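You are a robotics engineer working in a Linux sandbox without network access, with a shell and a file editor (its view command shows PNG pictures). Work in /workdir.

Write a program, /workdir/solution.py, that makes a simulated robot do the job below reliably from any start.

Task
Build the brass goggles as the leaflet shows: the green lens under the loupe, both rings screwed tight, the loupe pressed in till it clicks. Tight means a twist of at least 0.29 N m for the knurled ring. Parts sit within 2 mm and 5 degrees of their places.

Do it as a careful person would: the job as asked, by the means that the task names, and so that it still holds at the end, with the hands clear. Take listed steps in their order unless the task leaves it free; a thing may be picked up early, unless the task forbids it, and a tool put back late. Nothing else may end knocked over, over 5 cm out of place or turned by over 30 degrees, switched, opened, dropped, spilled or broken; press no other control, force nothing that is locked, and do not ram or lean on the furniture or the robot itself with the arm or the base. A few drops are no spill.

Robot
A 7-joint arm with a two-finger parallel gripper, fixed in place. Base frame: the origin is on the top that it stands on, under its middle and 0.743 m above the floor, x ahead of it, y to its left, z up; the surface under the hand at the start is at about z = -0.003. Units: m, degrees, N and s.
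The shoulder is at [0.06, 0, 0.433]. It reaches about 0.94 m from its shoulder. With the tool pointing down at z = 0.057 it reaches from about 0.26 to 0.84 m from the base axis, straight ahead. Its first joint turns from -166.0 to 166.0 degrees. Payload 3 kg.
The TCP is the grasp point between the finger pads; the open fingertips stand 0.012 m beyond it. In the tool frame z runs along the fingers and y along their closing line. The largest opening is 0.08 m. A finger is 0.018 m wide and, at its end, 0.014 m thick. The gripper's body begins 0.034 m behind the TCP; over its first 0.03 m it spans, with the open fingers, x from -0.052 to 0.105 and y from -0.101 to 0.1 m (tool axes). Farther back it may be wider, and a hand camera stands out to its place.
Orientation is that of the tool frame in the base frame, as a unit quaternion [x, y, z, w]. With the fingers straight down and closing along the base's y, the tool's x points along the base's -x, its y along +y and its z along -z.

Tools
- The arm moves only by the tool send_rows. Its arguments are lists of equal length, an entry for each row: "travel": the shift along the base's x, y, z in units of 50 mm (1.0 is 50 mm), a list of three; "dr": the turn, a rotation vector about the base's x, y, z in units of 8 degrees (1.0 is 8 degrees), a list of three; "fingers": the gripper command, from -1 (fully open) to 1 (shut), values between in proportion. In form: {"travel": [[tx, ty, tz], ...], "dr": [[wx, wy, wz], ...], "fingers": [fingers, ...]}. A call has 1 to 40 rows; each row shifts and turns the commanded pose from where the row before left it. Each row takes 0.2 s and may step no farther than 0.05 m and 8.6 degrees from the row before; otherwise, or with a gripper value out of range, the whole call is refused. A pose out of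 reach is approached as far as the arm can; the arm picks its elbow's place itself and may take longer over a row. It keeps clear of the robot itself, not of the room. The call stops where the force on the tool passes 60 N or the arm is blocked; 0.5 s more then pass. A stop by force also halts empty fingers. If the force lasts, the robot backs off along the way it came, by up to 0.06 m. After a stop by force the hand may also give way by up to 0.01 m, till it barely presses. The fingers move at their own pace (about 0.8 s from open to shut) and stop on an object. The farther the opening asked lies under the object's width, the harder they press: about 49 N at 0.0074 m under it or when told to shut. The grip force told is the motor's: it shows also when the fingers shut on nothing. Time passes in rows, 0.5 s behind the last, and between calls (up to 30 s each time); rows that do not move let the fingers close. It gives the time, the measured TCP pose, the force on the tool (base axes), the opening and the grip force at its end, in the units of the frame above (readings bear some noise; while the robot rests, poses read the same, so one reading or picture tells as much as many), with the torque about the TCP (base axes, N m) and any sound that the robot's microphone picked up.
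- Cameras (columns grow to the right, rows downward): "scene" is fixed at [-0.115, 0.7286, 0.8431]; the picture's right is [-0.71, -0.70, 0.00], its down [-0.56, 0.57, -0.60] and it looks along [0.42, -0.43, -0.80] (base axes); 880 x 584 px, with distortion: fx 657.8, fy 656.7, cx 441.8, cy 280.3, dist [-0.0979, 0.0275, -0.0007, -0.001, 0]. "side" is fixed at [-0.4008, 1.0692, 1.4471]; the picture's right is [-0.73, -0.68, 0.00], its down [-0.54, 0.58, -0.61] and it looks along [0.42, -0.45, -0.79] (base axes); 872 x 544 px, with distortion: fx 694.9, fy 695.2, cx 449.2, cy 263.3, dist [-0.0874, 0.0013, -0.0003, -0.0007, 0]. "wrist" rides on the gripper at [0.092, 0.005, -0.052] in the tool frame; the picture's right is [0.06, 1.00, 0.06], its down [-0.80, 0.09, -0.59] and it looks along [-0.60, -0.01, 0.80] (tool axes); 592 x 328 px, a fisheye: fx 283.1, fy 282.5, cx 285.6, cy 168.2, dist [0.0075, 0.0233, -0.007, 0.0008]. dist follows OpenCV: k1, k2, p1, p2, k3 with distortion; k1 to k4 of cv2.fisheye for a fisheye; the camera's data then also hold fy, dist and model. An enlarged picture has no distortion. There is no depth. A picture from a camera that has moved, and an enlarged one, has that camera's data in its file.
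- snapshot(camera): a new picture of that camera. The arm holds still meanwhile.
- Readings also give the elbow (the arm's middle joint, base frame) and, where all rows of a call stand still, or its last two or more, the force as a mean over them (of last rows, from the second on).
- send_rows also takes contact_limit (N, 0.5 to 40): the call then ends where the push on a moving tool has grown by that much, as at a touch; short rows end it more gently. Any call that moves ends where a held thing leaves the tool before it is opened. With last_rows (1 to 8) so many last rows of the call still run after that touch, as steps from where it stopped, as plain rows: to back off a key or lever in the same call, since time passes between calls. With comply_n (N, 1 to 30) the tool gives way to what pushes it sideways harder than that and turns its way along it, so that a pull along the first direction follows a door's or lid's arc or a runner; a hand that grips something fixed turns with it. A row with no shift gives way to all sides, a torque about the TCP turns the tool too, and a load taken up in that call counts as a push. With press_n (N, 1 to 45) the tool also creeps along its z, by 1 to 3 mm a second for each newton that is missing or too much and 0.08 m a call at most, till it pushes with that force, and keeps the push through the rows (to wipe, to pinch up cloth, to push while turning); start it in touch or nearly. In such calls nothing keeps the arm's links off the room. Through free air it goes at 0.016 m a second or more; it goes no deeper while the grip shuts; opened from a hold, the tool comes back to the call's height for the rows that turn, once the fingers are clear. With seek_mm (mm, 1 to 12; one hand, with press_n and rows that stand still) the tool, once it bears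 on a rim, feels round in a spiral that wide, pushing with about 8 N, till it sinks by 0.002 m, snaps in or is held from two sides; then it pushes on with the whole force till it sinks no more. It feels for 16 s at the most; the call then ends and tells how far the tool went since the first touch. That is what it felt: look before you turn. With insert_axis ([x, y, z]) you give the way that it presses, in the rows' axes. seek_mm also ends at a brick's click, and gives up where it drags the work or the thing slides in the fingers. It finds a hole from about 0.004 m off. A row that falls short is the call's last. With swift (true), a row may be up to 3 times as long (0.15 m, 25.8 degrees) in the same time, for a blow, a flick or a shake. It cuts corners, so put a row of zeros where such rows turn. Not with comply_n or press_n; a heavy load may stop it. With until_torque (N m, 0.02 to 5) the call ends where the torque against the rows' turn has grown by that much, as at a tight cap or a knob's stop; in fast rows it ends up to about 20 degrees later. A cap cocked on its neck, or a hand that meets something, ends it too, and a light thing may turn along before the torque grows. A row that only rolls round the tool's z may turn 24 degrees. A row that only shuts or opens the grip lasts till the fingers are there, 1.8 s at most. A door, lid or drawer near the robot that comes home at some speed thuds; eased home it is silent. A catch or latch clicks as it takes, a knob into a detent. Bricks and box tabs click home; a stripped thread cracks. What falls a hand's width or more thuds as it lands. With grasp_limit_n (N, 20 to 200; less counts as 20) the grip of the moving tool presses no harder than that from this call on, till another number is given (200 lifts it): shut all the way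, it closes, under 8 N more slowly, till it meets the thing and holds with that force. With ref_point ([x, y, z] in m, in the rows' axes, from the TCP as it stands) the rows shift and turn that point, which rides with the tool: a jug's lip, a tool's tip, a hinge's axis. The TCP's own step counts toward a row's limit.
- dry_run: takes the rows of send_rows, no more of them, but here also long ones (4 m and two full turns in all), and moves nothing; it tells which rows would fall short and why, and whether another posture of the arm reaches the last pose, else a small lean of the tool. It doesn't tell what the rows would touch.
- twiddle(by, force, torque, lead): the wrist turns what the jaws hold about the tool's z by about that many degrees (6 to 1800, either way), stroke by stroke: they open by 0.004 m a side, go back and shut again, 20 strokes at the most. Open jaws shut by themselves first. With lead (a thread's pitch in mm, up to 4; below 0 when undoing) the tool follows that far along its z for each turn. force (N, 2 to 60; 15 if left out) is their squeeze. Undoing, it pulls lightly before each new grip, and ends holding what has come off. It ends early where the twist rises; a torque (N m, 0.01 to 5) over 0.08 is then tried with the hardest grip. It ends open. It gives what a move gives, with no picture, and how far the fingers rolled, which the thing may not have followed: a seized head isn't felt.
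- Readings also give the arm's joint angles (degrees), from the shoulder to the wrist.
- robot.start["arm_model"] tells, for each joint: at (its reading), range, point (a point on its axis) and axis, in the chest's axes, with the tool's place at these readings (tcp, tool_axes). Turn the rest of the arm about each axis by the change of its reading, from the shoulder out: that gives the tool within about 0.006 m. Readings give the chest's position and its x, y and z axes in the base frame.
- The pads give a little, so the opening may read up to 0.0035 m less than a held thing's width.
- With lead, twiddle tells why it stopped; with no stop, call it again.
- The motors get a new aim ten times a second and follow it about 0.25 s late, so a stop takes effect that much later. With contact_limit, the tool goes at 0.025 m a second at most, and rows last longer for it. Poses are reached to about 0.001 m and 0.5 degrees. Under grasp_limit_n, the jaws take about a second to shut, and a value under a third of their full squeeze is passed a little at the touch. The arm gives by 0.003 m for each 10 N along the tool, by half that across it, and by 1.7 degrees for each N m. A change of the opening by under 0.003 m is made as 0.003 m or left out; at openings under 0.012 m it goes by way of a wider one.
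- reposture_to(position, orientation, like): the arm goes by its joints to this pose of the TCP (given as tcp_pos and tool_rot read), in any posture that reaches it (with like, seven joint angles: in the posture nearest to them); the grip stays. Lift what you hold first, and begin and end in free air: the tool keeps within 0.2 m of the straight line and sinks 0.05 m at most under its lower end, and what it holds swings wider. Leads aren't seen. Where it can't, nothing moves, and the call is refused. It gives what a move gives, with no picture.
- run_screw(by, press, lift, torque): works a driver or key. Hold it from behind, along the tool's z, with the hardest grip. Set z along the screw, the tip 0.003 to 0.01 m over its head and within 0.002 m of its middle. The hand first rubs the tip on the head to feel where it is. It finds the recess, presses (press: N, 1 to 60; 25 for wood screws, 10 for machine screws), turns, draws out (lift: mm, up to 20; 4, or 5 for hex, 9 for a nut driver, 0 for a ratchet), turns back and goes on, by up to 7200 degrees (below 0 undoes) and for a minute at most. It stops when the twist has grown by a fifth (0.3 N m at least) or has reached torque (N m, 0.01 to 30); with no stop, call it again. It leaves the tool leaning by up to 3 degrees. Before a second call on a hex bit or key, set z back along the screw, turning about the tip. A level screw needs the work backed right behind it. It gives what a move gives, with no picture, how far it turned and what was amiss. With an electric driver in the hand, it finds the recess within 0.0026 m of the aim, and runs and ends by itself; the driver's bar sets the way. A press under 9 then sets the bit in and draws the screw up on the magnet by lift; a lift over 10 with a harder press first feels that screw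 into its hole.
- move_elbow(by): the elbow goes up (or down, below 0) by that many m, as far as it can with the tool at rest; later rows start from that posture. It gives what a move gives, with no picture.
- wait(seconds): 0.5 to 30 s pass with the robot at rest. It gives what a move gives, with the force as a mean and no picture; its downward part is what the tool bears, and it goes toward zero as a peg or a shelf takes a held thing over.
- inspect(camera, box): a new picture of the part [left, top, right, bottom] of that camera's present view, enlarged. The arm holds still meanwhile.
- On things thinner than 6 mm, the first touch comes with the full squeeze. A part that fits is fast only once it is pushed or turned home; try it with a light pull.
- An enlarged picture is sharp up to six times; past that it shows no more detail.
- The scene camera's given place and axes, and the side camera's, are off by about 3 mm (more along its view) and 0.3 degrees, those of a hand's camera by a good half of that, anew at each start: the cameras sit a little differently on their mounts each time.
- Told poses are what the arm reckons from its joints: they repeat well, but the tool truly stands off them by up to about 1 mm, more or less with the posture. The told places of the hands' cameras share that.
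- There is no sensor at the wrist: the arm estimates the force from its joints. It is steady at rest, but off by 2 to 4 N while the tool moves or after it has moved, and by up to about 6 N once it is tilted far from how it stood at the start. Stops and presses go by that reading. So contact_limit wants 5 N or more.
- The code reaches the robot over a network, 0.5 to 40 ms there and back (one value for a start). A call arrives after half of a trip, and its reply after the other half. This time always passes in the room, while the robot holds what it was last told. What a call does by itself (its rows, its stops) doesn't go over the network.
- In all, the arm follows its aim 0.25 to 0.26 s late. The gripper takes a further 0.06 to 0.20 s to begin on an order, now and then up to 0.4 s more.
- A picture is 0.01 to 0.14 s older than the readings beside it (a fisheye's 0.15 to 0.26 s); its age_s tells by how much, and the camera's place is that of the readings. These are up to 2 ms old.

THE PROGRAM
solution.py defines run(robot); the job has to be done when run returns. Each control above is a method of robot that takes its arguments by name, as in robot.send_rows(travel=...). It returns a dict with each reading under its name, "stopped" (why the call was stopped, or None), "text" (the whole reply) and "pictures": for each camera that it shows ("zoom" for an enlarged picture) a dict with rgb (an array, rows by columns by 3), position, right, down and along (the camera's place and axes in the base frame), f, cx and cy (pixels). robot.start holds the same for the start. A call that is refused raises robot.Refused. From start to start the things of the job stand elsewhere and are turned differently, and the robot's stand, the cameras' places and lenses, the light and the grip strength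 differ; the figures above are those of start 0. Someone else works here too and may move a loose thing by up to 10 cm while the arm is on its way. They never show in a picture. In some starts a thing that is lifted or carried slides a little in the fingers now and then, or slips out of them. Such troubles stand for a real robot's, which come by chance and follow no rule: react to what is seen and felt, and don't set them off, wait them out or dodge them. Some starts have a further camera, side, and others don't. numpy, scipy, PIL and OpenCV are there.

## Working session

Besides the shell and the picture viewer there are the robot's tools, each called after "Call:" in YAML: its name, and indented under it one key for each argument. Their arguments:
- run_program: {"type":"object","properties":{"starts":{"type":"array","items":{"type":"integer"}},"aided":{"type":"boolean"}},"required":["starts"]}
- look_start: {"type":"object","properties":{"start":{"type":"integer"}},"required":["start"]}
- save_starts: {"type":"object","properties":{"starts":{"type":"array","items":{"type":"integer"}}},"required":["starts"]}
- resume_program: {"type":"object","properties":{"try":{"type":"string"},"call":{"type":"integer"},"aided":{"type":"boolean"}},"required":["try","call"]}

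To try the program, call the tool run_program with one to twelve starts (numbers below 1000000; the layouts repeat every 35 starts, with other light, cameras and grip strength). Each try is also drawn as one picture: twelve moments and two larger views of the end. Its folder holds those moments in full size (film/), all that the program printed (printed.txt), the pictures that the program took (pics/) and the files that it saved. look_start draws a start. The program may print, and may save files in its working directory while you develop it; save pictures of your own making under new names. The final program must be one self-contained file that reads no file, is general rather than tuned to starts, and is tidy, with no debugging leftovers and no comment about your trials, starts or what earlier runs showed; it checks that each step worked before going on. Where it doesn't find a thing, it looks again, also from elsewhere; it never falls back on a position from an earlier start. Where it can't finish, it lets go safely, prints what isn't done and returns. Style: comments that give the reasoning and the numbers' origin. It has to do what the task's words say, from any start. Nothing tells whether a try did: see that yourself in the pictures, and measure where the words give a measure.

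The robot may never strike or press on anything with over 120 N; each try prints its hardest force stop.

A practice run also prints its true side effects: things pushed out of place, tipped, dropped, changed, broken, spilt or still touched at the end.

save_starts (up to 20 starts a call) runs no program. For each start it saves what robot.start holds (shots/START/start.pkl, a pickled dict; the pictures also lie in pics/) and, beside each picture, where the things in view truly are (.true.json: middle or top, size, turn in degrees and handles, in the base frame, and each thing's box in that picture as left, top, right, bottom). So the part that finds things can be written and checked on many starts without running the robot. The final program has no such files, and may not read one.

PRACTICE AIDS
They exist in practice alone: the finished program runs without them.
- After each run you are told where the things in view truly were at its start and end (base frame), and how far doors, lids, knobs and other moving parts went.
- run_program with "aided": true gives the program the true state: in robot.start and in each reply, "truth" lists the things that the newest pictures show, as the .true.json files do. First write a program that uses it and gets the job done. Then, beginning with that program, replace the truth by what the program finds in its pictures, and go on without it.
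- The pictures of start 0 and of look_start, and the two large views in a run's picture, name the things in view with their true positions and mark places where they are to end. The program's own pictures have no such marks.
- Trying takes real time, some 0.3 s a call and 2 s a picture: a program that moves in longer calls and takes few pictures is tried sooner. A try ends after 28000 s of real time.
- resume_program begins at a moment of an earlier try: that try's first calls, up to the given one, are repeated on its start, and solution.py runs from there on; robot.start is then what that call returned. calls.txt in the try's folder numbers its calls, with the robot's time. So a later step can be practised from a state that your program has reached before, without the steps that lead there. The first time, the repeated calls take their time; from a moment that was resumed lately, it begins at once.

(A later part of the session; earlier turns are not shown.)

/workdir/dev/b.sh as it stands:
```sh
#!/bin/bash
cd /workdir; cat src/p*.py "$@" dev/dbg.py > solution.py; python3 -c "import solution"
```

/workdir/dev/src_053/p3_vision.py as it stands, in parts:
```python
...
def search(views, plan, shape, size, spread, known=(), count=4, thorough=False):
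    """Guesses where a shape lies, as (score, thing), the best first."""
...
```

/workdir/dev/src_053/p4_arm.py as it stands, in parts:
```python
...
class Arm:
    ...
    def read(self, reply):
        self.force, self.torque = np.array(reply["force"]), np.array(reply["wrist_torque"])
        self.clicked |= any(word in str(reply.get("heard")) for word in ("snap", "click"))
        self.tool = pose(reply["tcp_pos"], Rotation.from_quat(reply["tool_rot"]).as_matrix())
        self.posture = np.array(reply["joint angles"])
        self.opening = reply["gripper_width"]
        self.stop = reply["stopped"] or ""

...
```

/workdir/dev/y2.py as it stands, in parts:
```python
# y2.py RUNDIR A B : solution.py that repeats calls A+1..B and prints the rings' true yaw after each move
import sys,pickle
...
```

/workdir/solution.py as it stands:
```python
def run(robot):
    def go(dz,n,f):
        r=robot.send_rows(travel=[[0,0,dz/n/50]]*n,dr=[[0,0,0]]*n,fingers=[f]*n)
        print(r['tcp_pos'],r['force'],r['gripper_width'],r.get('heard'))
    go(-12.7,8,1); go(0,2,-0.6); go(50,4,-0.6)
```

```bash
cd /workdir && dev/b.sh; for s in 379:345 352:660 377:385; do echo "== $s"; awk -v a=${s#*:} '$2>=a' runs/053_start${s%:*}/out.txt | grep -E "STEP|SETBACK|FIT.* loupe \[|BUG|MEAS False" | sed -E 's/^ *[0-9]+ +//; s/ d \[.*//; s/FIT#[0-9]+ //' | tr -s ' ' | tr '\n' ';' | cut -c1-2300; echo; done
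```

```text
== 379:345
348 STEP screw_on second ring 1;348 STEP mount second ring 1;348 STEP mount second guard 1 8;348 SETBACK the hand finds no room there;348 STEP lay_out second ring;359 STEP put_down 0;462 STEP stand_loupe;462 SETBACK the hand finds no room there;462 STEP lay_out loupe;467 0.82 loupe [242.9 243.7 2.3] tilt90.0 yaw-18.8;474 0.70 loupe [241. 244.4 39.9] tilt87.9 yaw-18.0;474 STEP put_down 90;479 0.72 loupe [215. 343.3 29.4] tilt90.7 yaw10.6;495 0.76 loupe [214.4 345.4 2. ] tilt90.2 yaw10.7;503 0.79 loupe [214.6 344.5 0.4] tilt88.8 yaw10.9;510 0.81 loupe [213.9 344.7 39.4] tilt89.4 yaw11.6;519 0.76 loupe [416.1 203.7 40. ] tilt0.7 yaw40.7;533 0.81 loupe [416.2 201.7 8.2] tilt6.4 yaw40.2;533 STEP screw_on first ring 0;555 STEP screw_on second ring 1;577 STEP fit_loupe;577 STEP stand_loupe;589 0.84 loupe [417. 201.7 7.6] tilt5.8 yaw40.4;596 0.87 loupe [420. 204.2 47.5] tilt5.8 yaw38.0;597 SETBACK the part slipped out of the fingers;601 STEP fit_loupe;629 0.81 loupe [495.8 314.1 49. ] tilt160.5 yaw-137.6;629 STEP stand_loupe;629 SETBACK the hand finds no room there;629 STEP lay_out loupe;629 SETBACK the hand finds no room there;629 SETBACK the hand finds no room there;629 SETBACK the hand finds no room there;632 0.86 loupe [495. 314. 48.8] tilt160.6 yaw-137.9;639 0.83 loupe [495.1 313.7 89.3] tilt161.1 yaw-138.1;639 STEP put_down 120;644 0.85 loupe [167.9 351.3 54.7] tilt120.1 yaw124.1;659 0.26 loupe [179.5 349.4 36.4] tilt142.9 yaw140.3;659 MEAS False 0.26 loupe;659 0.41 loupe [164.4 341. 2.2] tilt89.6 yaw-46.4;659 MEAS False 0.41 loupe;659 0.41 loupe [166.6 343.3 -10.7] tilt71.7 yaw138.2;659 MEAS False 0.41 loupe;659 0.33 loupe [165.3 340.7 -3. ] tilt80.0 yaw127.0;659 MEAS False 0.33 loupe;659 0.74 loupe [164.3 340.9 2.2] tilt89.9 yaw133.6;665 0.83 loupe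 [165.2 341.2 0.1] tilt89.0 yaw134.2;672 0.78 loupe [165.9 340.4 39.7] tilt89.9 yaw134.1;681 0.73 loupe [415.6 202.7 39.5] tilt0.5 yaw39.0;697 0.80 loupe [416.2 201.8 8. ] tilt6.1 yaw40.0;709 0.82 loupe [416.4 202. 8.4] tilt6.2 yaw40.0;716 0.90 loupe [419.1 205.4 47.6] tilt6.4 yaw37.7;721 0.88 loupe [372.7 439.2 44. ] tilt0.2 yaw125.2;760 0.78 loupe [374. 439.9 11.8] tilt0.5 yaw129.4;760 STEP withdraw;

== 352:660
665 0.86 loupe [-167.5 -418.7 6.2] tilt6.6 yaw-93.2;672 0.94 loupe [-166.8 -423.8 44.5] tilt6.8 yaw-86.8;677 0.89 loupe [ 32.9 -548.3 42.2] tilt0.3 yaw-4.4;720 0.78 loupe [ 31.7 -548.8 9.5] tilt0.2 yaw-4.0;720 STEP withdraw;

== 377:385
394 0.75 loupe [323.9 172.3 38.2] tilt0.4 yaw52.3;412 0.83 loupe [321.9 172.9 6. ] tilt1.8 yaw46.3;412 STEP screw_on first ring 0;434 STEP screw_on second ring 1;456 STEP fit_loupe;456 STEP stand_loupe;469 0.91 loupe [322.1 172.7 6.1] tilt1.9 yaw46.3;476 0.91 loupe [322.9 172.6 46. ] tilt1.8 yaw46.2;481 0.86 loupe [237.8 397.5 42.4] tilt0.1 yaw139.4;493 0.74 loupe [237.9 398.1 10.4] tilt0.2 yaw139.6;493 STEP withdraw;
```

```bash
cd /workdir && cat src/p*.py > solution.py && python - <<'E'
import ast,re,collections
s=open('solution.py').read(); t=ast.parse(s)
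words=collections.Counter(re.findall(r'\w+',re.sub(r'#.*','',s)))
names=set()
for n in ast.walk(t):
    if isinstance(n,(ast.FunctionDef,ast.ClassDef)): names.add(n.name)
    if isinstance(n,ast.Name) and isinstance(n.ctx,ast.Store): names.add(n.id)
    if isinstance(n,ast.Attribute) and isinstance(n.ctx,ast.Store): names.add(n.attr)
print('once:',[n for n in names if words[n]==1])
loads={n.attr for n in ast.walk(t) if isinstance(n,ast.Attribute) and isinstance(n.ctx,ast.Load)}
print('attrs never read:',{n.attr for n in ast.walk(t) if isinstance(n,ast.Attribute) and isinstance(n.ctx,ast.Store)}-loads)
for f in ast.walk(t):
    if isinstance(f,ast.FunctionDef):
        st={n.id for n in ast.walk(f) if isinstance(n,ast.Name) and isinstance(n.ctx,ast.Store)}|{a.arg for a in f.args.args}
        ld={n.id for n in ast.walk(f) if isinstance(n,ast.Name) and isinstance(n.ctx,ast.Load)}
        if st-ld-{'_','self'}: print(f.name,st-ld-{'_','self'})
print([i+1 for i,l in enumerate(s.split('\n')) if len(l)>100], len(s.split('\n')))
print([l for l in s.split('\n') if re.search(r'\b(start \d|trial|runs? \d|debug|open\(|pickle|truth|imwrite|print\()',l)])
E
sed -n 1,270p src/p3_vision.py
```

```text
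once: []
attrs never read: {'name', 'heights'}
patches {'shape', 'known'}
[] 2011
['    """Improves a rough guess by random trials that narrow down; gives (score, thing)."""', '        def misses(trial):', '            pairs = zip(matches, pairs_for(trial @ free))', '        changes, share = settle(lambda trial: as_seen(views, start, trial),', '    def pairs_for(trial):', '        camera.error = pose(trial[-6:-3]) @ turn(trial[-3:])', '        return pads + as_seen(frame_views, frame, trial)', '                print(f"Stopped because {reasons[-1]}. Not done:",', '        print("The goggles are built.")']

# ---------------------------------------------------------------------------------------
# Seeing
# ---------------------------------------------------------------------------------------

RANDOM = np.random.default_rng(0)

# Hue is the bearing of (log R/G, log G/B) taken against the bench: red is near 10, copper 35,
# brass 70 and green 145, and the boards range from pink to olive. The third figure is the
# least length of that vector; the lenses' is near 1, the copper guards' under 0.6.
COLOURS = {RED_LENS: (-25, 35, 0.62), GREEN_LENS: (115, 175, 0.3), GUARD: (10, 58, 0.12),
           RING: (52, 100, 0.15), LOUPE: (45, 100, 0.12), FRAME: (-10, 105, 0.12),
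           STAND: (-10, 105, 0.12)}


def tint_of(rgb):
    return -np.diff(np.log(rgb + np.float32(10)))


def has_colour(tint, shape):
    first_hue, last_hue, strength = COLOURS[shape]
    return (length(tint) > strength) & (bearing(tint) > first_hue) & (bearing(tint) < last_hue)


def camera_pose(picture):
    axes = np.transpose([picture["right"], picture["down"], picture["along"]])
    return pose(picture["position"], Rotation.from_matrix(axes).as_matrix())


def sample(image, pixels, outside=0):
    """The image's values at (column, row) positions."""
    flat = pixels.astype(np.float32).clip(-9, 9999).reshape(-1, 2)
    table = np.pad(flat, ((0, 1024 - len(flat) % 1024), (0, 0))).reshape(-1, 1024, 2)
    values = cv2.remap(image, table, None, cv2.INTER_LINEAR, borderValue=(outside,) * 3)
    values = values.reshape((-1,) + image.shape[2:])[:len(flat)].astype(np.float32)
    return values.reshape(pixels.shape[:-1] + image.shape[2:])


def cells_from(mask):
    """Each cell's distance from the nearest one that is set."""
    return cv2.distanceTransform((~mask).astype(np.uint8), cv2.DIST_L2, cv2.DIST_MASK_PRECISE)


class Camera:
    """The hand camera: its fisheye lens, its told place on the tool, and that place's error."""

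    def __init__(self, picture, tool):
        self.lens = picture
        self.size = np.array(picture["rgb"].shape[1::-1])
        self.mount = inverse(tool) @ camera_pose(picture)
        self.error = pose()
        self.hand = hand_balls(self.mount[:3, 3])

    def pixels(self, rays):
        """Where rays, given in the camera's frame, show in a plain picture."""
        lens = self.lens
        angle = np.arctan2(length(rays[..., :2]), rays[..., 2])
        angle = angle * np.polyval(np.r_[lens["dist"][::-1], 1], angle ** 2)
        return (unit(rays[..., :2]) * angle[..., None] * (lens["f"], lens["fy"])
                + (lens["cx"], lens["cy"]))

    def straightened(self, picture):
        """A plain picture as a pinhole camera would have taken it."""
        half = (self.size * (0.75, 0.8)).astype(int)
        columns, rows = np.meshgrid(np.arange(-half[0], half[0]), np.arange(-half[1], half[1]))
        source = self.pixels(np.dstack([columns, rows, np.full(rows.shape, picture["f"])]))
        rgb = cv2.remap(picture["rgb"], source.astype(np.float32), None, cv2.INTER_CUBIC,
                        borderMode=cv2.BORDER_REPLICATE)
        covered = ((source > 1) & (source < self.size - 2)).all(-1)
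        return dict(picture, rgb=rgb, cx=half[0], cy=half[1], covered=covered)

    def box(self, tool, point, radius):
        """The part of the plain picture that shows a ball."""
        centre = carried(inverse(tool @ self.mount), point)
        around = unit(np.column_stack(grid(*[(-1, 0, 1)] * 3)).astype(float))
        pixels = self.pixels(centre + radius * around)
        low = np.clip(pixels.min(0), 0, self.size - 40)
        return np.r_[low, np.clip(pixels.max(0), low + 40, self.size)].astype(int).tolist()


class View:
    """A pinhole picture of the hand camera, with the hand itself masked out."""
    SMOOTHING = 0.8     # pixels, against the grain

    def __init__(self, camera, picture, opening):
        self.camera, self.told, self.opening = camera, camera_pose(picture), opening
        self.tool = self.told @ inverse(camera.mount)
        self.focal, self.centre = picture["f"], np.array([picture["cx"], picture["cy"]])
        self.rgb = cv2.GaussianBlur(picture["rgb"], (0, 0), self.SMOOTHING)
        self.valid = picture.get("covered", np.ones(self.rgb.shape[:2])).astype(np.uint8)
        hand = np.vstack([finger_balls(opening), camera.hand[camera.hand[:, 2] > -45 * MM]])
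        centres = carried(self.tool, hand[:, :3])
        depths = carried(inverse(self.pose), centres)[:, 2]
        for pixel, radius in zip(self.project(centres), (hand[:, 3] + MM) * self.focal / depths):
            cv2.circle(self.valid, tuple(int(value) for value in pixel), int(radius) + 1, 0, -1)
        self.fields, self.from_known = {}, np.inf

    def without(self, things):
        """A copy in which these things' edges don't count, so that no other can borrow them."""
        view, drawn = copy.copy(self), np.zeros_like(self.valid)
        for thing in things:
            _, _, pixels, normals = visible_edges(self, thing, ())
            along = normals[:, ::-1] * (1, -1) * 2 * MM * self.pixels_per_metre(thing.middle)
            dashes = np.stack([pixels - along, pixels + along], 1).round().astype(np.int32)
            cv2.polylines(drawn, list(dashes), False, 1)
        view.fields, view.from_known = {}, cells_from(drawn > 0).clip(0, 255).astype(np.uint8)
        return view

    def only(self, shape, cast):
        """A copy in which all that hasn't a shape's colour is blanked out."""
        view, kept = copy.copy(self), has_colour(tint_of(self.rgb) - cast, shape)
        view.fields, view.rgb = {}, self.rgb * cv2.medianBlur(kept.astype(np.uint8), 5)[..., None]
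        return view

    @property
    def pose(self):
        return self.told @ self.camera.error

    def project(self, points):
        lens = pose(rotation=np.column_stack([self.focal * X, self.focal * Y, (*self.centre, 1)]))
        local = carried(lens @ inverse(self.pose), points)
        depth = np.maximum(local[..., 2], MM)
        return np.stack([local[..., 0] / depth, local[..., 1] / depth], -1)

    def rays(self, pixels):
        flat = (pixels - self.centre) / self.focal
        return unit(np.c_[flat, np.ones(len(flat))]) @ self.pose[:3, :3].T

    def pixels_per_metre(self, point):
        return self.focal / max(carried(inverse(self.pose), point)[2], 0.03)

    def sees(self, points):
        return sample(self.valid, self.project(points)) > 0.99

    def on_surface(self, points, directions, radii):
        """Edge samples with the rods' flanks moved to where this view has them."""
        sideways = unit(np.cross(directions, points - self.pose[:3, 3]))
        return points + radii[..., None] * sideways

    def edges_at(self, pixels, blur):
        """Each pixel's edge as a vector at twice the edge's angle, so that light-to-dark and
        dark-to-light agree. Its length nears 1 for any clear edge, however strong."""
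        blur = max(round(blur), self.SMOOTHING + 0.01)
        if blur not in self.fields:
            image = cv2.GaussianBlur(np.sqrt(self.rgb, dtype=np.float32), (0, 0),
                                     np.sqrt(blur ** 2 - self.SMOOTHING ** 2))
            down, right = np.gradient(np.moveaxis(image, -1, 0).copy(), axis=(1, 2))
            field = np.dstack([(down ** 2 - right ** 2).sum(0), -2 * (down * right).sum(0)])
            faint = (0.35 / (blur + 0.7)) ** 2           # a step of about 10 grey levels
            counted = self.valid * (self.from_known > 1.5 * blur + 1)
            field *= (counted / (length(field) + faint))[..., None]
            self.fields[blur] = (128.5 + 127 * field).astype(np.uint8)      # bytes save memory
        return (sample(self.fields[blur], pixels, outside=128) - 128) / 127


def outline_scores(views, outline, places, size, slack):
    """How well an outline lies on edges of the views at each pose: 1 at best, about 0 by
    chance. An edge within `slack` of the outline still counts."""
    scores, batches = [], len(places) * len(outline) // 20000 + 1
    scales = np.broadcast_to(size * MM, len(places))[:, None]
    for batch, scale in zip(np.array_split(places, batches), np.array_split(scales, batches)):
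        points = carried(batch, outline[:, :3] * scale[..., None])
        directions = carried(pose(rotation=batch[:, :3, :3]), outline[:, 3:6])
        middles = points.mean(1)
        total, seen = np.zeros((2, len(batch)))
        for view in views:
            shown = view.sees(middles)
            if not shown.any():
                continue
            along = directions[shown]
            surface = view.on_surface(points[shown], along, outline[:, 6] * scale[shown])
            pixels = view.project(surface)
            x, y = np.moveaxis(unit(view.project(surface + MM * along) - pixels), -1, 0)
            blur = 0.6 * slack * view.pixels_per_metre(middles[shown].mean(0))
            field = view.edges_at(pixels, blur)
            total[shown] += (field[..., 0] * (x * x - y * y) + field[..., 1] * 2 * x * y).mean(1)
            seen[shown] += sample(view.valid, pixels).mean(1)
        scores.append(total / np.maximum(seen, min(len(views), 3) * 0.8))
    return np.concatenate(scores)


def nudged(thing, changes):
    """The thing's pose shifted along, and turned about, base axes through its middle."""
    middle = thing.middle
    return pose(middle + changes[..., :3]) @ turn(changes[..., 3:6]) @ pose(-middle) @ thing.pose


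def freedom(across=0.0, up=0.0, tilt=0.0, spin=0.0, size=0.0):
    """How far a guess may be off: mm across and up, degrees of tilt and spin, share of size."""
    return np.array([across * MM, across * MM, up * MM, tilt, tilt, spin, size])


def polish(views, thing, outline, spread, slack):
    """Improves a rough guess by random trials that narrow down; gives (score, thing)."""
    for narrowing in 0.65 ** np.arange(6):
        changes = RANDOM.normal(size=(300, 7)) * spread * narrowing
        changes[0] = 0
        places, sizes = nudged(thing, changes), thing.size * (1 + changes[:, 6])
        scores = outline_scores(views, outline, places, sizes, slack * max(narrowing, 0.3))
        thing = Thing(thing.shape, places[scores.argmax()], sizes[scores.argmax()])
    return scores.max(), thing


def visible_edges(view, thing, others):
    """Which of a thing's edge samples this view shows; their points, pixels and normals."""
    edges = thing.shape.edges
    directions = edges[:, 3:6] @ thing.pose[:3, :3].T
    points = view.on_surface(carried(thing.pose, edges[:, :3] * thing.scale), directions,
                             edges[:, 6] * thing.scale)
    steps = np.r_[0, 0.3, 0.6, 1:12, 12:70:2] * MM
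    paths = points[:, None] + steps[:, None] * unit(view.pose[:3, 3] - points)[:, None]
    shown = np.ones(len(points), bool) if thing.shape is PAD else view.sees(points)
    for blocker in (thing, *others):
        shown[shown] = blocker.distance(paths[shown]).min(1) > -0.08 * MM
    points, pixels = points[shown], view.project(points[shown])
    along = unit(view.project(points + MM * directions[shown]) - pixels)
    return shown, points, pixels, along[:, ::-1] * (1, -1)


class Match:
    """For each visible edge point of a thing, the nearest clear edge in a view."""

    def __init__(self, view, thing, others, slack):
        _, points, pixels, self.normals = visible_edges(view, thing, others)
        self.view, self.local = view, thing.local(points)
        self.zoom = view.pixels_per_metre(thing.middle)
        window = max(slack * self.zoom, 2.5)
        offsets = np.arange(-window - 1.5, window + 1.6, 0.5)
        across = pixels[:, None] + offsets[:, None] * self.normals[:, None]
        along = (self.normals[:, ::-1] * (1, -1))[:, None]
        profile = np.mean([sample(view.rgb, across + k * along) for k in (-1.5, 0, 1.5)], 0)
        step = length(profile[:, 4:] - profile[:, :-4])
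        peak = (step[:, 1:-1] >= step[:, 2:]) & (step[:, 1:-1] >= step[:, :-2])
        contrast = step[:, 1:-1] / (profile[:, 3:-3].mean(-1) + 20)
        clear = peak * contrast ** 2 / (contrast ** 2 + 0.06 ** 2)
        best = (clear * np.exp(-(offsets[3:-3] / window) ** 2)).argmax(1)
        self.targets = pixels + offsets[3:-3][best, None] * self.normals
        self.weights = clear[np.arange(len(best)), best]

    def misses(self, thing):
        """How far off its matched edge each point of the thing lies."""
        pixels = self.view.project(carried(thing.pose, self.local * thing.scale))
        return ((pixels - self.targets) * self.normals).sum(1) / self.zoom


def settle(pairs_for, spread, slack, others=(), given=None):
    """Finds the changes at which the (view, thing) pairs of pairs_for(changes) lie on their
    edges: robust least squares, in a window that narrows from `slack` to a third of a mm.
    Edges are matched anew in each round, unless matches are `given`. Gives the changes and
    the share of edge points that found an edge."""
    free = np.diag(spread)[spread > 0]
    amounts = np.zeros(len(free))
    for window in np.r_[np.geomspace(slack, 0.35 * MM, 7), 0.35 * MM]:
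        matches = given or [Match(*pair, others, window) for pair in pairs_for(amounts @ free)]
        clear = np.concatenate([match.weights for match in matches])

        def misses(trial):
            pairs = zip(matches, pairs_for(trial @ free))
            return np.concatenate([match.misses(thing) for match, (_, thing) in pairs])

        noise = max(window / 4, 0.1 * MM)
        now = misses(amounts)
        slopes = np.array([misses(amounts + step) - now for step in np.eye(len(free)) / 100]) * 100
        change = np.zeros(len(free))
        for _ in range(4):
            # Neighbouring points err alike, so that about ten of them count as one.
            weights = clear / (noise ** 2 + (now + change @ slopes) ** 2) / 10
            change = -np.linalg.solve(slopes * weights @ slopes.T + np.eye(len(free)),
                                      slopes * weights @ now + amounts)
        amounts = amounts + change
```

```bash
cd /workdir && ls && wc -l src/*.py solution.py && grep -n "heights\|\.name\b\|trial" src/*.py dev/dbg.py
```

```text
dev
my
pics
runs
shots
solution.py
src
start0
    95 src/p1_head.py
   225 src/p2_shapes.py
   530 src/p3_vision.py
   167 src/p4_arm.py
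   183 src/p5_pilot.py
   226 src/p6_scout.py
   584 src/p7_job.py
  2010 solution.py
  4020 total
src/p2_shapes.py:86:        self.name, self.middle, self.solids = name, middle, solids
src/p3_vision.py:194:    """Improves a rough guess by random trials that narrow down; gives (score, thing)."""
src/p3_vision.py:257:        def misses(trial):
src/p3_vision.py:258:            pairs = zip(matches, pairs_for(trial @ free))
src/p3_vision.py:301:        changes, share = settle(lambda trial: as_seen(views, start, trial),
src/p3_vision.py:335:    def pairs_for(trial):
src/p3_vision.py:336:        camera.error = pose(trial[-6:-3]) @ turn(trial[-3:])
src/p3_vision.py:337:        return pads + as_seen(frame_views, frame, trial)
src/p3_vision.py:396:    def points(self, rows, columns, heights=0):
src/p3_vision.py:397:        return self.corner + np.stack(np.meshgrid(self.steps[rows], self.steps[columns], heights,
src/p3_vision.py:405:        heights = np.zeros((len(self.steps),) * 2, np.float32)
src/p3_vision.py:411:            heights[np.ix_(rows, columns)] = np.maximum(heights[np.ix_(rows, columns)], tops)
src/p3_vision.py:412:        return heights
src/p3_vision.py:495:        heights = low[:, None] + np.arange(0, 0.04, step)
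src/p3_vision.py:497:        index, layer = np.nonzero(possible[:, None] & (heights < high[:, None] + step / 2))
src/p3_vision.py:499:            yield pose(spots[spot[index]] + np.outer(heights[index, layer], Z)) @ turns[way[index]]
src/p5_pilot.py:4:    """The furniture as a map of heights, and the distance from it throughout the arm's reach."""
src/p5_pilot.py:12:        heights = np.full(cells.shape[:2], -1.0)
src/p5_pilot.py:15:        np.maximum.at(heights, tuple(indices.T), cloud[:, 2])
src/p5_pilot.py:16:        heights = np.maximum(ndimage.grey_closing(heights, 4),
src/p5_pilot.py:19:        heights[length(cells - hub[:2]) < 0.08] = 0.45
src/p5_pilot.py:20:        heights[length(cells - (-0.16, 0.17)) < 0.05] = self.CEILING
src/p5_pilot.py:21:        self.heights = heights
src/p5_pilot.py:23:        self.field = np.full((int(self.CEILING / self.CELL) + 1, *heights.shape), 140, np.uint8)
src/p5_pilot.py:25:            across = cells_from(heights >= level + (layer - 0.5) * self.CELL).clip(0, 20)
dev/dbg.py:13:def tstr(t): return '%s %s tilt%.1f yaw%.1f'%(t.shape.name,t.pose[:3,3]/MM,angle_between(t.pose[:3,2],Z),bearing(t.pose[:3,0]))
dev/dbg.py:34:    G=_search(views,plan,shape,*a,**k); log('SEARCH',shape.name,' '.join('%.2f%s'%(s,(g.middle/MM).astype(int)) for s,g in G[:4]))
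dev/dbg.py:40:    _room(self,hub,level,cloud,*a); im=cv2.applyColorMap((np.sqrt(self.heights.clip(0)/.35)*255).clip(0,255).astype(np.uint8),cv2.COLORMAP_TURBO)
dev/dbg.py:52:    p=DBG.pilot; f=lambda t:t and (t.shape.name,t.pose,t.size)
```

```bash
cd /workdir && cat src/p1_head.py src/p2_shapes.py
```

```text
"""Builds the brass goggles: lenses, guards, knurled rings, then the loupe.

The hand camera does the seeing. A sweep from above gives a map of what stands on the
bench and a rough place for each part; enlarged close views, to which a model's edges are
fitted, give places to a few tenths of a millimetre. Every part is looked at just before
it is gripped, again in the fingers over its seat, and once more when it has been let go.

Lengths are in metres and angles in degrees; a pose is a 4 x 4 matrix in the base frame.
"""
import contextlib
import copy
import itertools

import cv2
import numpy as np
from scipy import ndimage
from scipy.spatial import Delaunay, cKDTree
from scipy.spatial.transform import Rotation

MM = 0.001
X, Y, Z = np.eye(3)


class Setback(Exception):
    """A step did not work out; it may be begun afresh."""


class NoRoom(Setback):
    """The arm can get to none of the poses offered."""


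# ---------------------------------------------------------------------------------------
# Poses
# ---------------------------------------------------------------------------------------

def pose(position=(0, 0, 0), rotation=np.eye(3)):
    """The pose, or the stack of poses, with these positions and rotation matrices."""
    position, rotation = np.asarray(position, float), np.asarray(rotation, float)
    result = np.zeros(np.broadcast_shapes(position.shape[:-1], rotation.shape[:-2]) + (4, 4))
    result[..., :3, :3], result[..., :3, 3], result[..., 3, 3] = rotation, position, 1
    return result


def turn(vector):
    """The pose that only turns, by a rotation vector (or by each of a list of them)."""
    return pose(rotation=Rotation.from_rotvec(vector, degrees=True).as_matrix())


def turn_between(first, second):
    """The rotation vector, in base axes, that turns the first pose like the second."""
    change = second[..., :3, :3] @ np.swapaxes(first[..., :3, :3], -1, -2)
    return Rotation.from_matrix(change).as_rotvec(degrees=True)


def inverse(place):
    return np.linalg.inv(place)


def carried(place, points):
    """Points given in a pose's own frame, in the outer frame."""
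    turned = points @ np.swapaxes(place[..., :3, :3], -1, -2).copy()
    return turned + (place[:3, 3] if place.ndim == 2 else place[..., None, :3, 3])


def length(vectors):
    return np.sqrt(np.einsum("...i,...i", vectors, vectors))


def unit(vectors):
    return vectors / np.maximum(length(vectors), 1e-12)[..., None]


def bearing(vector):
    return np.degrees(np.arctan2(vector[..., 1], vector[..., 0]))


def angle_between(first, second):
    return np.degrees(np.arccos(np.clip((unit(first) * unit(second)).sum(-1), -1, 1)))


def wrapped(angle, period=360):
    return (angle + period / 2) % period - period / 2


def grid(*ranges):
    """Every combination of the given values, as one flat array for each range."""
    return [values.ravel() for values in np.meshgrid(*ranges, indexing="ij")]


def pointing_down(heading, lean):
    """Tool orientations: fingers down, the camera's side toward `heading`, then leant about
    the closing line. A lean above 0 lifts the camera and lowers the back of the hand."""
    return (turn(np.multiply.outer(heading, Z)) @ turn(180 * X)
            @ turn(np.multiply.outer(lean, Y)))


# ---------------------------------------------------------------------------------------
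# Shapes. Their figures are in mm, measured in enlarged pictures, for a kit of size 1; all
# the pieces of one kit share a size, which is read off the goggle frame.
# ---------------------------------------------------------------------------------------

# An edge is a list of samples (point, direction, radius). A radius other than 0 marks the
# flank of a rod, which shows that far to one side of its axis from wherever it is seen.

def circle(radius, z, count, at=(0, 0)):
    angles = np.linspace(0, 2 * np.pi, count, endpoint=False)
    cos, sin, nil = np.cos(angles), np.sin(angles), np.zeros(count)
    return np.c_[at[0] + radius * cos, at[1] + radius * sin, nil + z, -sin, cos, nil, nil]


def segment(start, end, count, radius=0):
    run = np.subtract(end, start)
    points = start + np.outer((np.arange(count) + 0.5) / count, run)
    return np.c_[points, np.tile(np.r_[unit(run), radius], (count, 1))]


def flanks(radius, low, high, count, at=(0, 0)):
    return np.vstack([segment((*at, low), (*at, high), count, side * radius) for side in (-1, 1)])


def corners(half, z, at=(0, 0), angle=0):
    signs = np.array([(1, 1), (-1, 1), (-1, -1), (1, -1)])
    return carried(pose((*at, z)) @ turn(angle * Z), np.c_[signs * half, np.zeros(4)])


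def rectangle(half, z, count, at=(0, 0), angle=0):
    ends = corners(half, z, at, angle)
    return np.vstack([segment(ends[k - 1], ends[k], count) for k in range(4)])


class Tube:
    """An upright cylinder, hollow if it has a bore; `bevel` and `mouth` chamfer its top."""

    def __init__(self, low, high, radius, bore=0, at=(0, 0), bevel=0, mouth=0):
        self.figures = low, high, radius, bore, at, bevel, mouth
        rims = {(radius, low), (radius, high - bevel), (radius - bevel, high)}
        if bore:
            rims |= {(bore, low), (bore, high - mouth), (bore + mouth, high)}
        self.edges = np.vstack([circle(r, z, int(8 + 2.5 * r), at) for r, z in sorted(rims)]
                               + [flanks(radius, low, high - bevel, int(high - low) + 1, at)])

    def distance(self, points):
        low, high, radius, bore, at, bevel, mouth = self.figures
        r, z = length(points[..., :2] - at), points[..., 2]
        across = np.maximum(r - radius, bore - r) if bore else r - radius
        chamfer = np.maximum(r - radius + bevel, bore - r + mouth if bore else -np.inf) + z - high
        return np.maximum(prism_distance(across, z, low, high), chamfer / np.sqrt(2))


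class Block:
    """An upright box, turned by `angle`; with a hole it is a square socket."""

    def __init__(self, low, high, half, at=(0, 0), angle=0, hole=0):
        self.figures = low, high, np.array(half), at, turn(angle * Z)[:2, :2], hole
        uprights = zip(corners(half, low, at, angle), corners(half, high, at, angle))
        count = int(min(6 + max(half), 30))
        edges = [rectangle(half, z, count, at, angle) for z in (low, high)]
        edges += [segment(*ends, int(min(high - low, 8)) + 1) for ends in uprights]
        self.edges = np.vstack(edges + [rectangle(hole, high, count, at, angle)] * bool(hole))

    def distance(self, points):
        low, high, half, at, axes, hole = self.figures
        local = np.abs((points[..., :2] - at) @ axes)
        across = prism_distance(local[..., 0] - half[0], local[..., 1], -half[1], half[1])
        if hole:
            across = np.maximum(across, hole - local.max(-1))
        return prism_distance(across, points[..., 2], low, high)


def prism_distance(across, z, low, high):
    """Signed distance from a prism, given the signed distance from its footprint."""
    along = np.maximum(low - z, z - high)
    outside = np.hypot(np.maximum(across, 0), np.maximum(along, 0))
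    return outside + np.minimum(np.maximum(across, along), 0)


class Shape:
    """Solids, a few bold edges by which to search for them, and the height of their middle."""

    def __init__(self, name, middle, solids, outline):
        self.name, self.middle, self.solids = name, middle, solids
        self.outline = np.vstack(outline)
        self.edges = np.vstack([solid.edges for solid in solids])
        self.extent = length(self.edges[:, :3] - middle * Z).max()
        lattice = middle * Z + self.extent * np.column_stack(grid(*[np.linspace(-1, 1, 25)] * 3))
        self.core = lattice[self.distance(lattice) < -0.7]      # points well inside

    def distance(self, points):
        return np.min([solid.distance(points) for solid in self.solids], 0)


class Thing:
    """A shape of some size at some pose."""

    def __init__(self, shape, place, size):
        self.shape, self.pose, self.size = shape, place, size
        self.scale = size * MM
        self.middle, self.extent = self.point(0, 0, shape.middle), shape.extent * self.scale

    def at(self, place):
        return Thing(self.shape, place, self.size)

    @property
    def tilt(self):
        return angle_between(self.pose[:3, 2], Z)

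    def shifted(self, before):
        """Whether it lies otherwise than before by more than play or a rough view explains."""
        return length(self.middle - before.middle) > 6 * MM or abs(self.tilt - before.tilt) > 5

    def flipped(self):
        return self.at(self.pose @ pose(2 * self.shape.middle * self.scale * Z) @ turn(180 * X))

    def point(self, *local):
        return carried(self.pose, np.multiply(local, self.scale))

    def points(self):
        return carried(self.pose, self.shape.edges[:, :3] * self.scale)

    def local(self, points):
        return carried(inverse(self.pose), points) / self.scale

    def distance(self, points):
        return self.scale * self.shape.distance(self.local(points))


def lens_shape(name):
    solids = [Tube(1, 16, 19, bore=16.4, bevel=1), Tube(0, 15.2, 16.4)]
    return Shape(name, 8, solids, [circle(18.7, 15.3, 24), flanks(19, 2, 14, 3)])


# The round parts stand on z = 0.
RED_LENS, GREEN_LENS = lens_shape("red lens"), lens_shape("green lens")
GUARD = Shape("lens guard", 5.5,
              [Tube(0, 11, 22.45, bore=19.45, bevel=0.6), Tube(8.5, 11, 9, bore=6.9)],
              [circle(22.3, 10.6, 20), circle(19.45, 11, 20), flanks(22.45, 1, 10, 2)])
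SPOKES = np.vstack([segment(inner[:3], outer[:3], 5, side) for side in (-0.9, 0.9)
                    for inner, outer in zip(circle(10, 10, 6), circle(18.5, 10, 6))])
RING = Shape("knurled ring", 9.5,
             [Tube(0, 17.5, 26, bore=23.6), Tube(16.5, 19, 25.25, bore=19.75)],
             [circle(25.6, 18.5, 20), circle(19.75, 19, 20), flanks(26, 2, 16, 3)])
ROUND = (RED_LENS, GREEN_LENS, GUARD, RING)

# The loupe stands on the tip of its square peg and holds its lens out along x.
# By itself it lies on its knob and on the rim of its lens, which is rolled to either side; or
# it stands on the same two with its peg in the air.
LOUPE_LENGTH, KNOB_RADIUS, PEG_LENGTH, LOUPE_ROLL, HEADSTAND_TILT = 57.5, 6.25, 10.5, 78, 161
LOUPE = Shape("loupe", 36,
              [Tube(39.2, LOUPE_LENGTH, KNOB_RADIUS, bevel=0.8),           # knob
               Tube(12, 39.2, 2.5),                                        # stem
               Block(PEG_LENGTH, 12, (4.3, 4.3), angle=45),                # collar
               Block(0.7, PEG_LENGTH, (2.95, 2.95), angle=45),             # peg
               Block(41, 43.5, (6.5, 1.9), at=(12.3, 0)),                  # arm
               Tube(39.6, 44.6, 12.9, bore=10.9, at=(31.1, 0))],           # rim of the lens
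              [flanks(KNOB_RADIUS, 40, 57, 4), flanks(2.5, 13, 39, 4), flanks(3.2, 1, 10, 2)]
              + [circle(5.6, z, 6) for z in (39.2, LOUPE_LENGTH)] + [circle(2.5, 0, 4)]
              + [circle(12.9, z, 10, at=(31.1, 0)) for z in (39.6, 44.6)])

# The frame lies in its jig, whose board is 12 thick; z = 0 is the bench, x runs along the strap.
CUPS = [(38, 0), (-38, 0)]       # the first is the one beside the loupe's socket
LEDGE, CUP_TOP, SOCKET_AT, SOCKET_TOP = 30, 38, (61.45, 23.45), 27.8
BOARD_HALF = (128, 41)
FRAME = Shape("goggle frame", 28,
              [Tube(17, CUP_TOP, 22.5, bore=19.3, at=cup, mouth=0.85) for cup in CUPS]
              + [Tube(17, LEDGE, 19.3, bore=16.8, at=cup) for cup in CUPS]
              + [Block(12.6, SOCKET_TOP, (6.1, 6.1), at=SOCKET_AT, hole=4)],
              [circle(radius, CUP_TOP, 16, cup) for cup in CUPS for radius in (19.8, 22.5)]
              + [rectangle(BOARD_HALF, 12, 5)]
              + [rectangle(half, SOCKET_TOP, 2, SOCKET_AT) for half in (3.4, 6.1)])
JIG = Shape("jig", 10, [Block(0, 12, BOARD_HALF), Block(12, 20, (48, 31)),      # board, rails,
                        Block(12, 20, (124, 15)), Block(12, 25, (68, 10))],     # strap, lugs
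            [rectangle(BOARD_HALF, 12, 5)])

# The loupe's stand: a plate with a square socket in its middle and a post under the lens.
STAND_HALF, STAND_SOCKET_TOP, POST_AT = (43.6, 33.7), 23.8, (-22, -22)
STAND = Shape("loupe stand", 20,
              [Block(0, 12.2, STAND_HALF), Block(12.2, STAND_SOCKET_TOP, (7.3, 7.3), hole=4.3),
               Tube(12.2, 52.1, 6, at=POST_AT)],
              [rectangle(STAND_HALF, 12.2, 5), rectangle(7.3, STAND_SOCKET_TOP, 3),
               circle(6, 52.1, 8, POST_AT), flanks(6, 14, 50, 4, POST_AT)])

# The raised plate that the robot is bolted to, in the base frame.
PLATE = Thing(Shape("plate", 51, [Block(0, 102, (173, 175))], [rectangle((173, 175), 102, 5)]),
              pose((-0.027, 0.044, 0)), 1)

# A finger's black pad about its own middle, which lies PAD_HALF beyond half the opening.
FULL_OPENING, TIP, PAD_HALF = 0.08, 12 * MM, 4.72
PAD = Shape("pad", 0, [Block(-5.6, 9.6, (8.85, PAD_HALF))], [rectangle((8.85, PAD_HALF), -5.6, 4)])


def balls(radius, xs, ys, zs):
    """Rows of (x, y, z, radius) on a lattice."""
    return np.column_stack(grid(xs, ys, zs, [radius])) * MM


def finger_balls(opening):
    """Balls that fill both fingers, in the tool frame: 18 wide and 14 thick along the pad,
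    flaring to 21 by 27 at the root."""
    ys = opening / 2 / MM + np.linspace(0, 14, 5)
    layers = [balls(0, np.linspace(-9, 9, 5), np.r_[ys, -ys], [12])]
    for z in np.linspace(9, -34, 10):
        flare = np.clip((-5 - z) / 25, 0, 1)
        ys = opening / 2 / MM + np.linspace(3, 11 + 13 * flare, 3)
        layers.append(balls(3, np.linspace(-1, 1, 3) * (6 + 1.5 * flare), np.r_[ys, -ys], [z]))
    return np.vstack(layers)


def hand_balls(camera):
    """Balls that fill the rest of the hand, given the camera's place in the tool frame."""
    x, y, z = camera / MM
    return np.vstack(
        [balls(8, [-11, 0, 11], np.linspace(-94, 94, 21), [-42]),       # body
         balls(23, [0], np.linspace(-80, 80, 11), [-64]),
         balls(30, [0], np.linspace(-75, 75, 9), [-92]),
         balls(8, [-45, -34], [-9, 9], [-56, -68, -80]),                # box on its back
         balls(19, [x - 1], [y - 7, y + 7], [z - 11]),                  # camera
         balls(27, [0], [-62, 62], [-130]),                             # handle and cable
         balls(50, [0], [0], np.linspace(-130, -280, 7))]               # wrist
        + [balls(9, [x - back], [y], [z - 12 - 0.45 * back]) for back in (24, 36, 48)])  # stalk
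```

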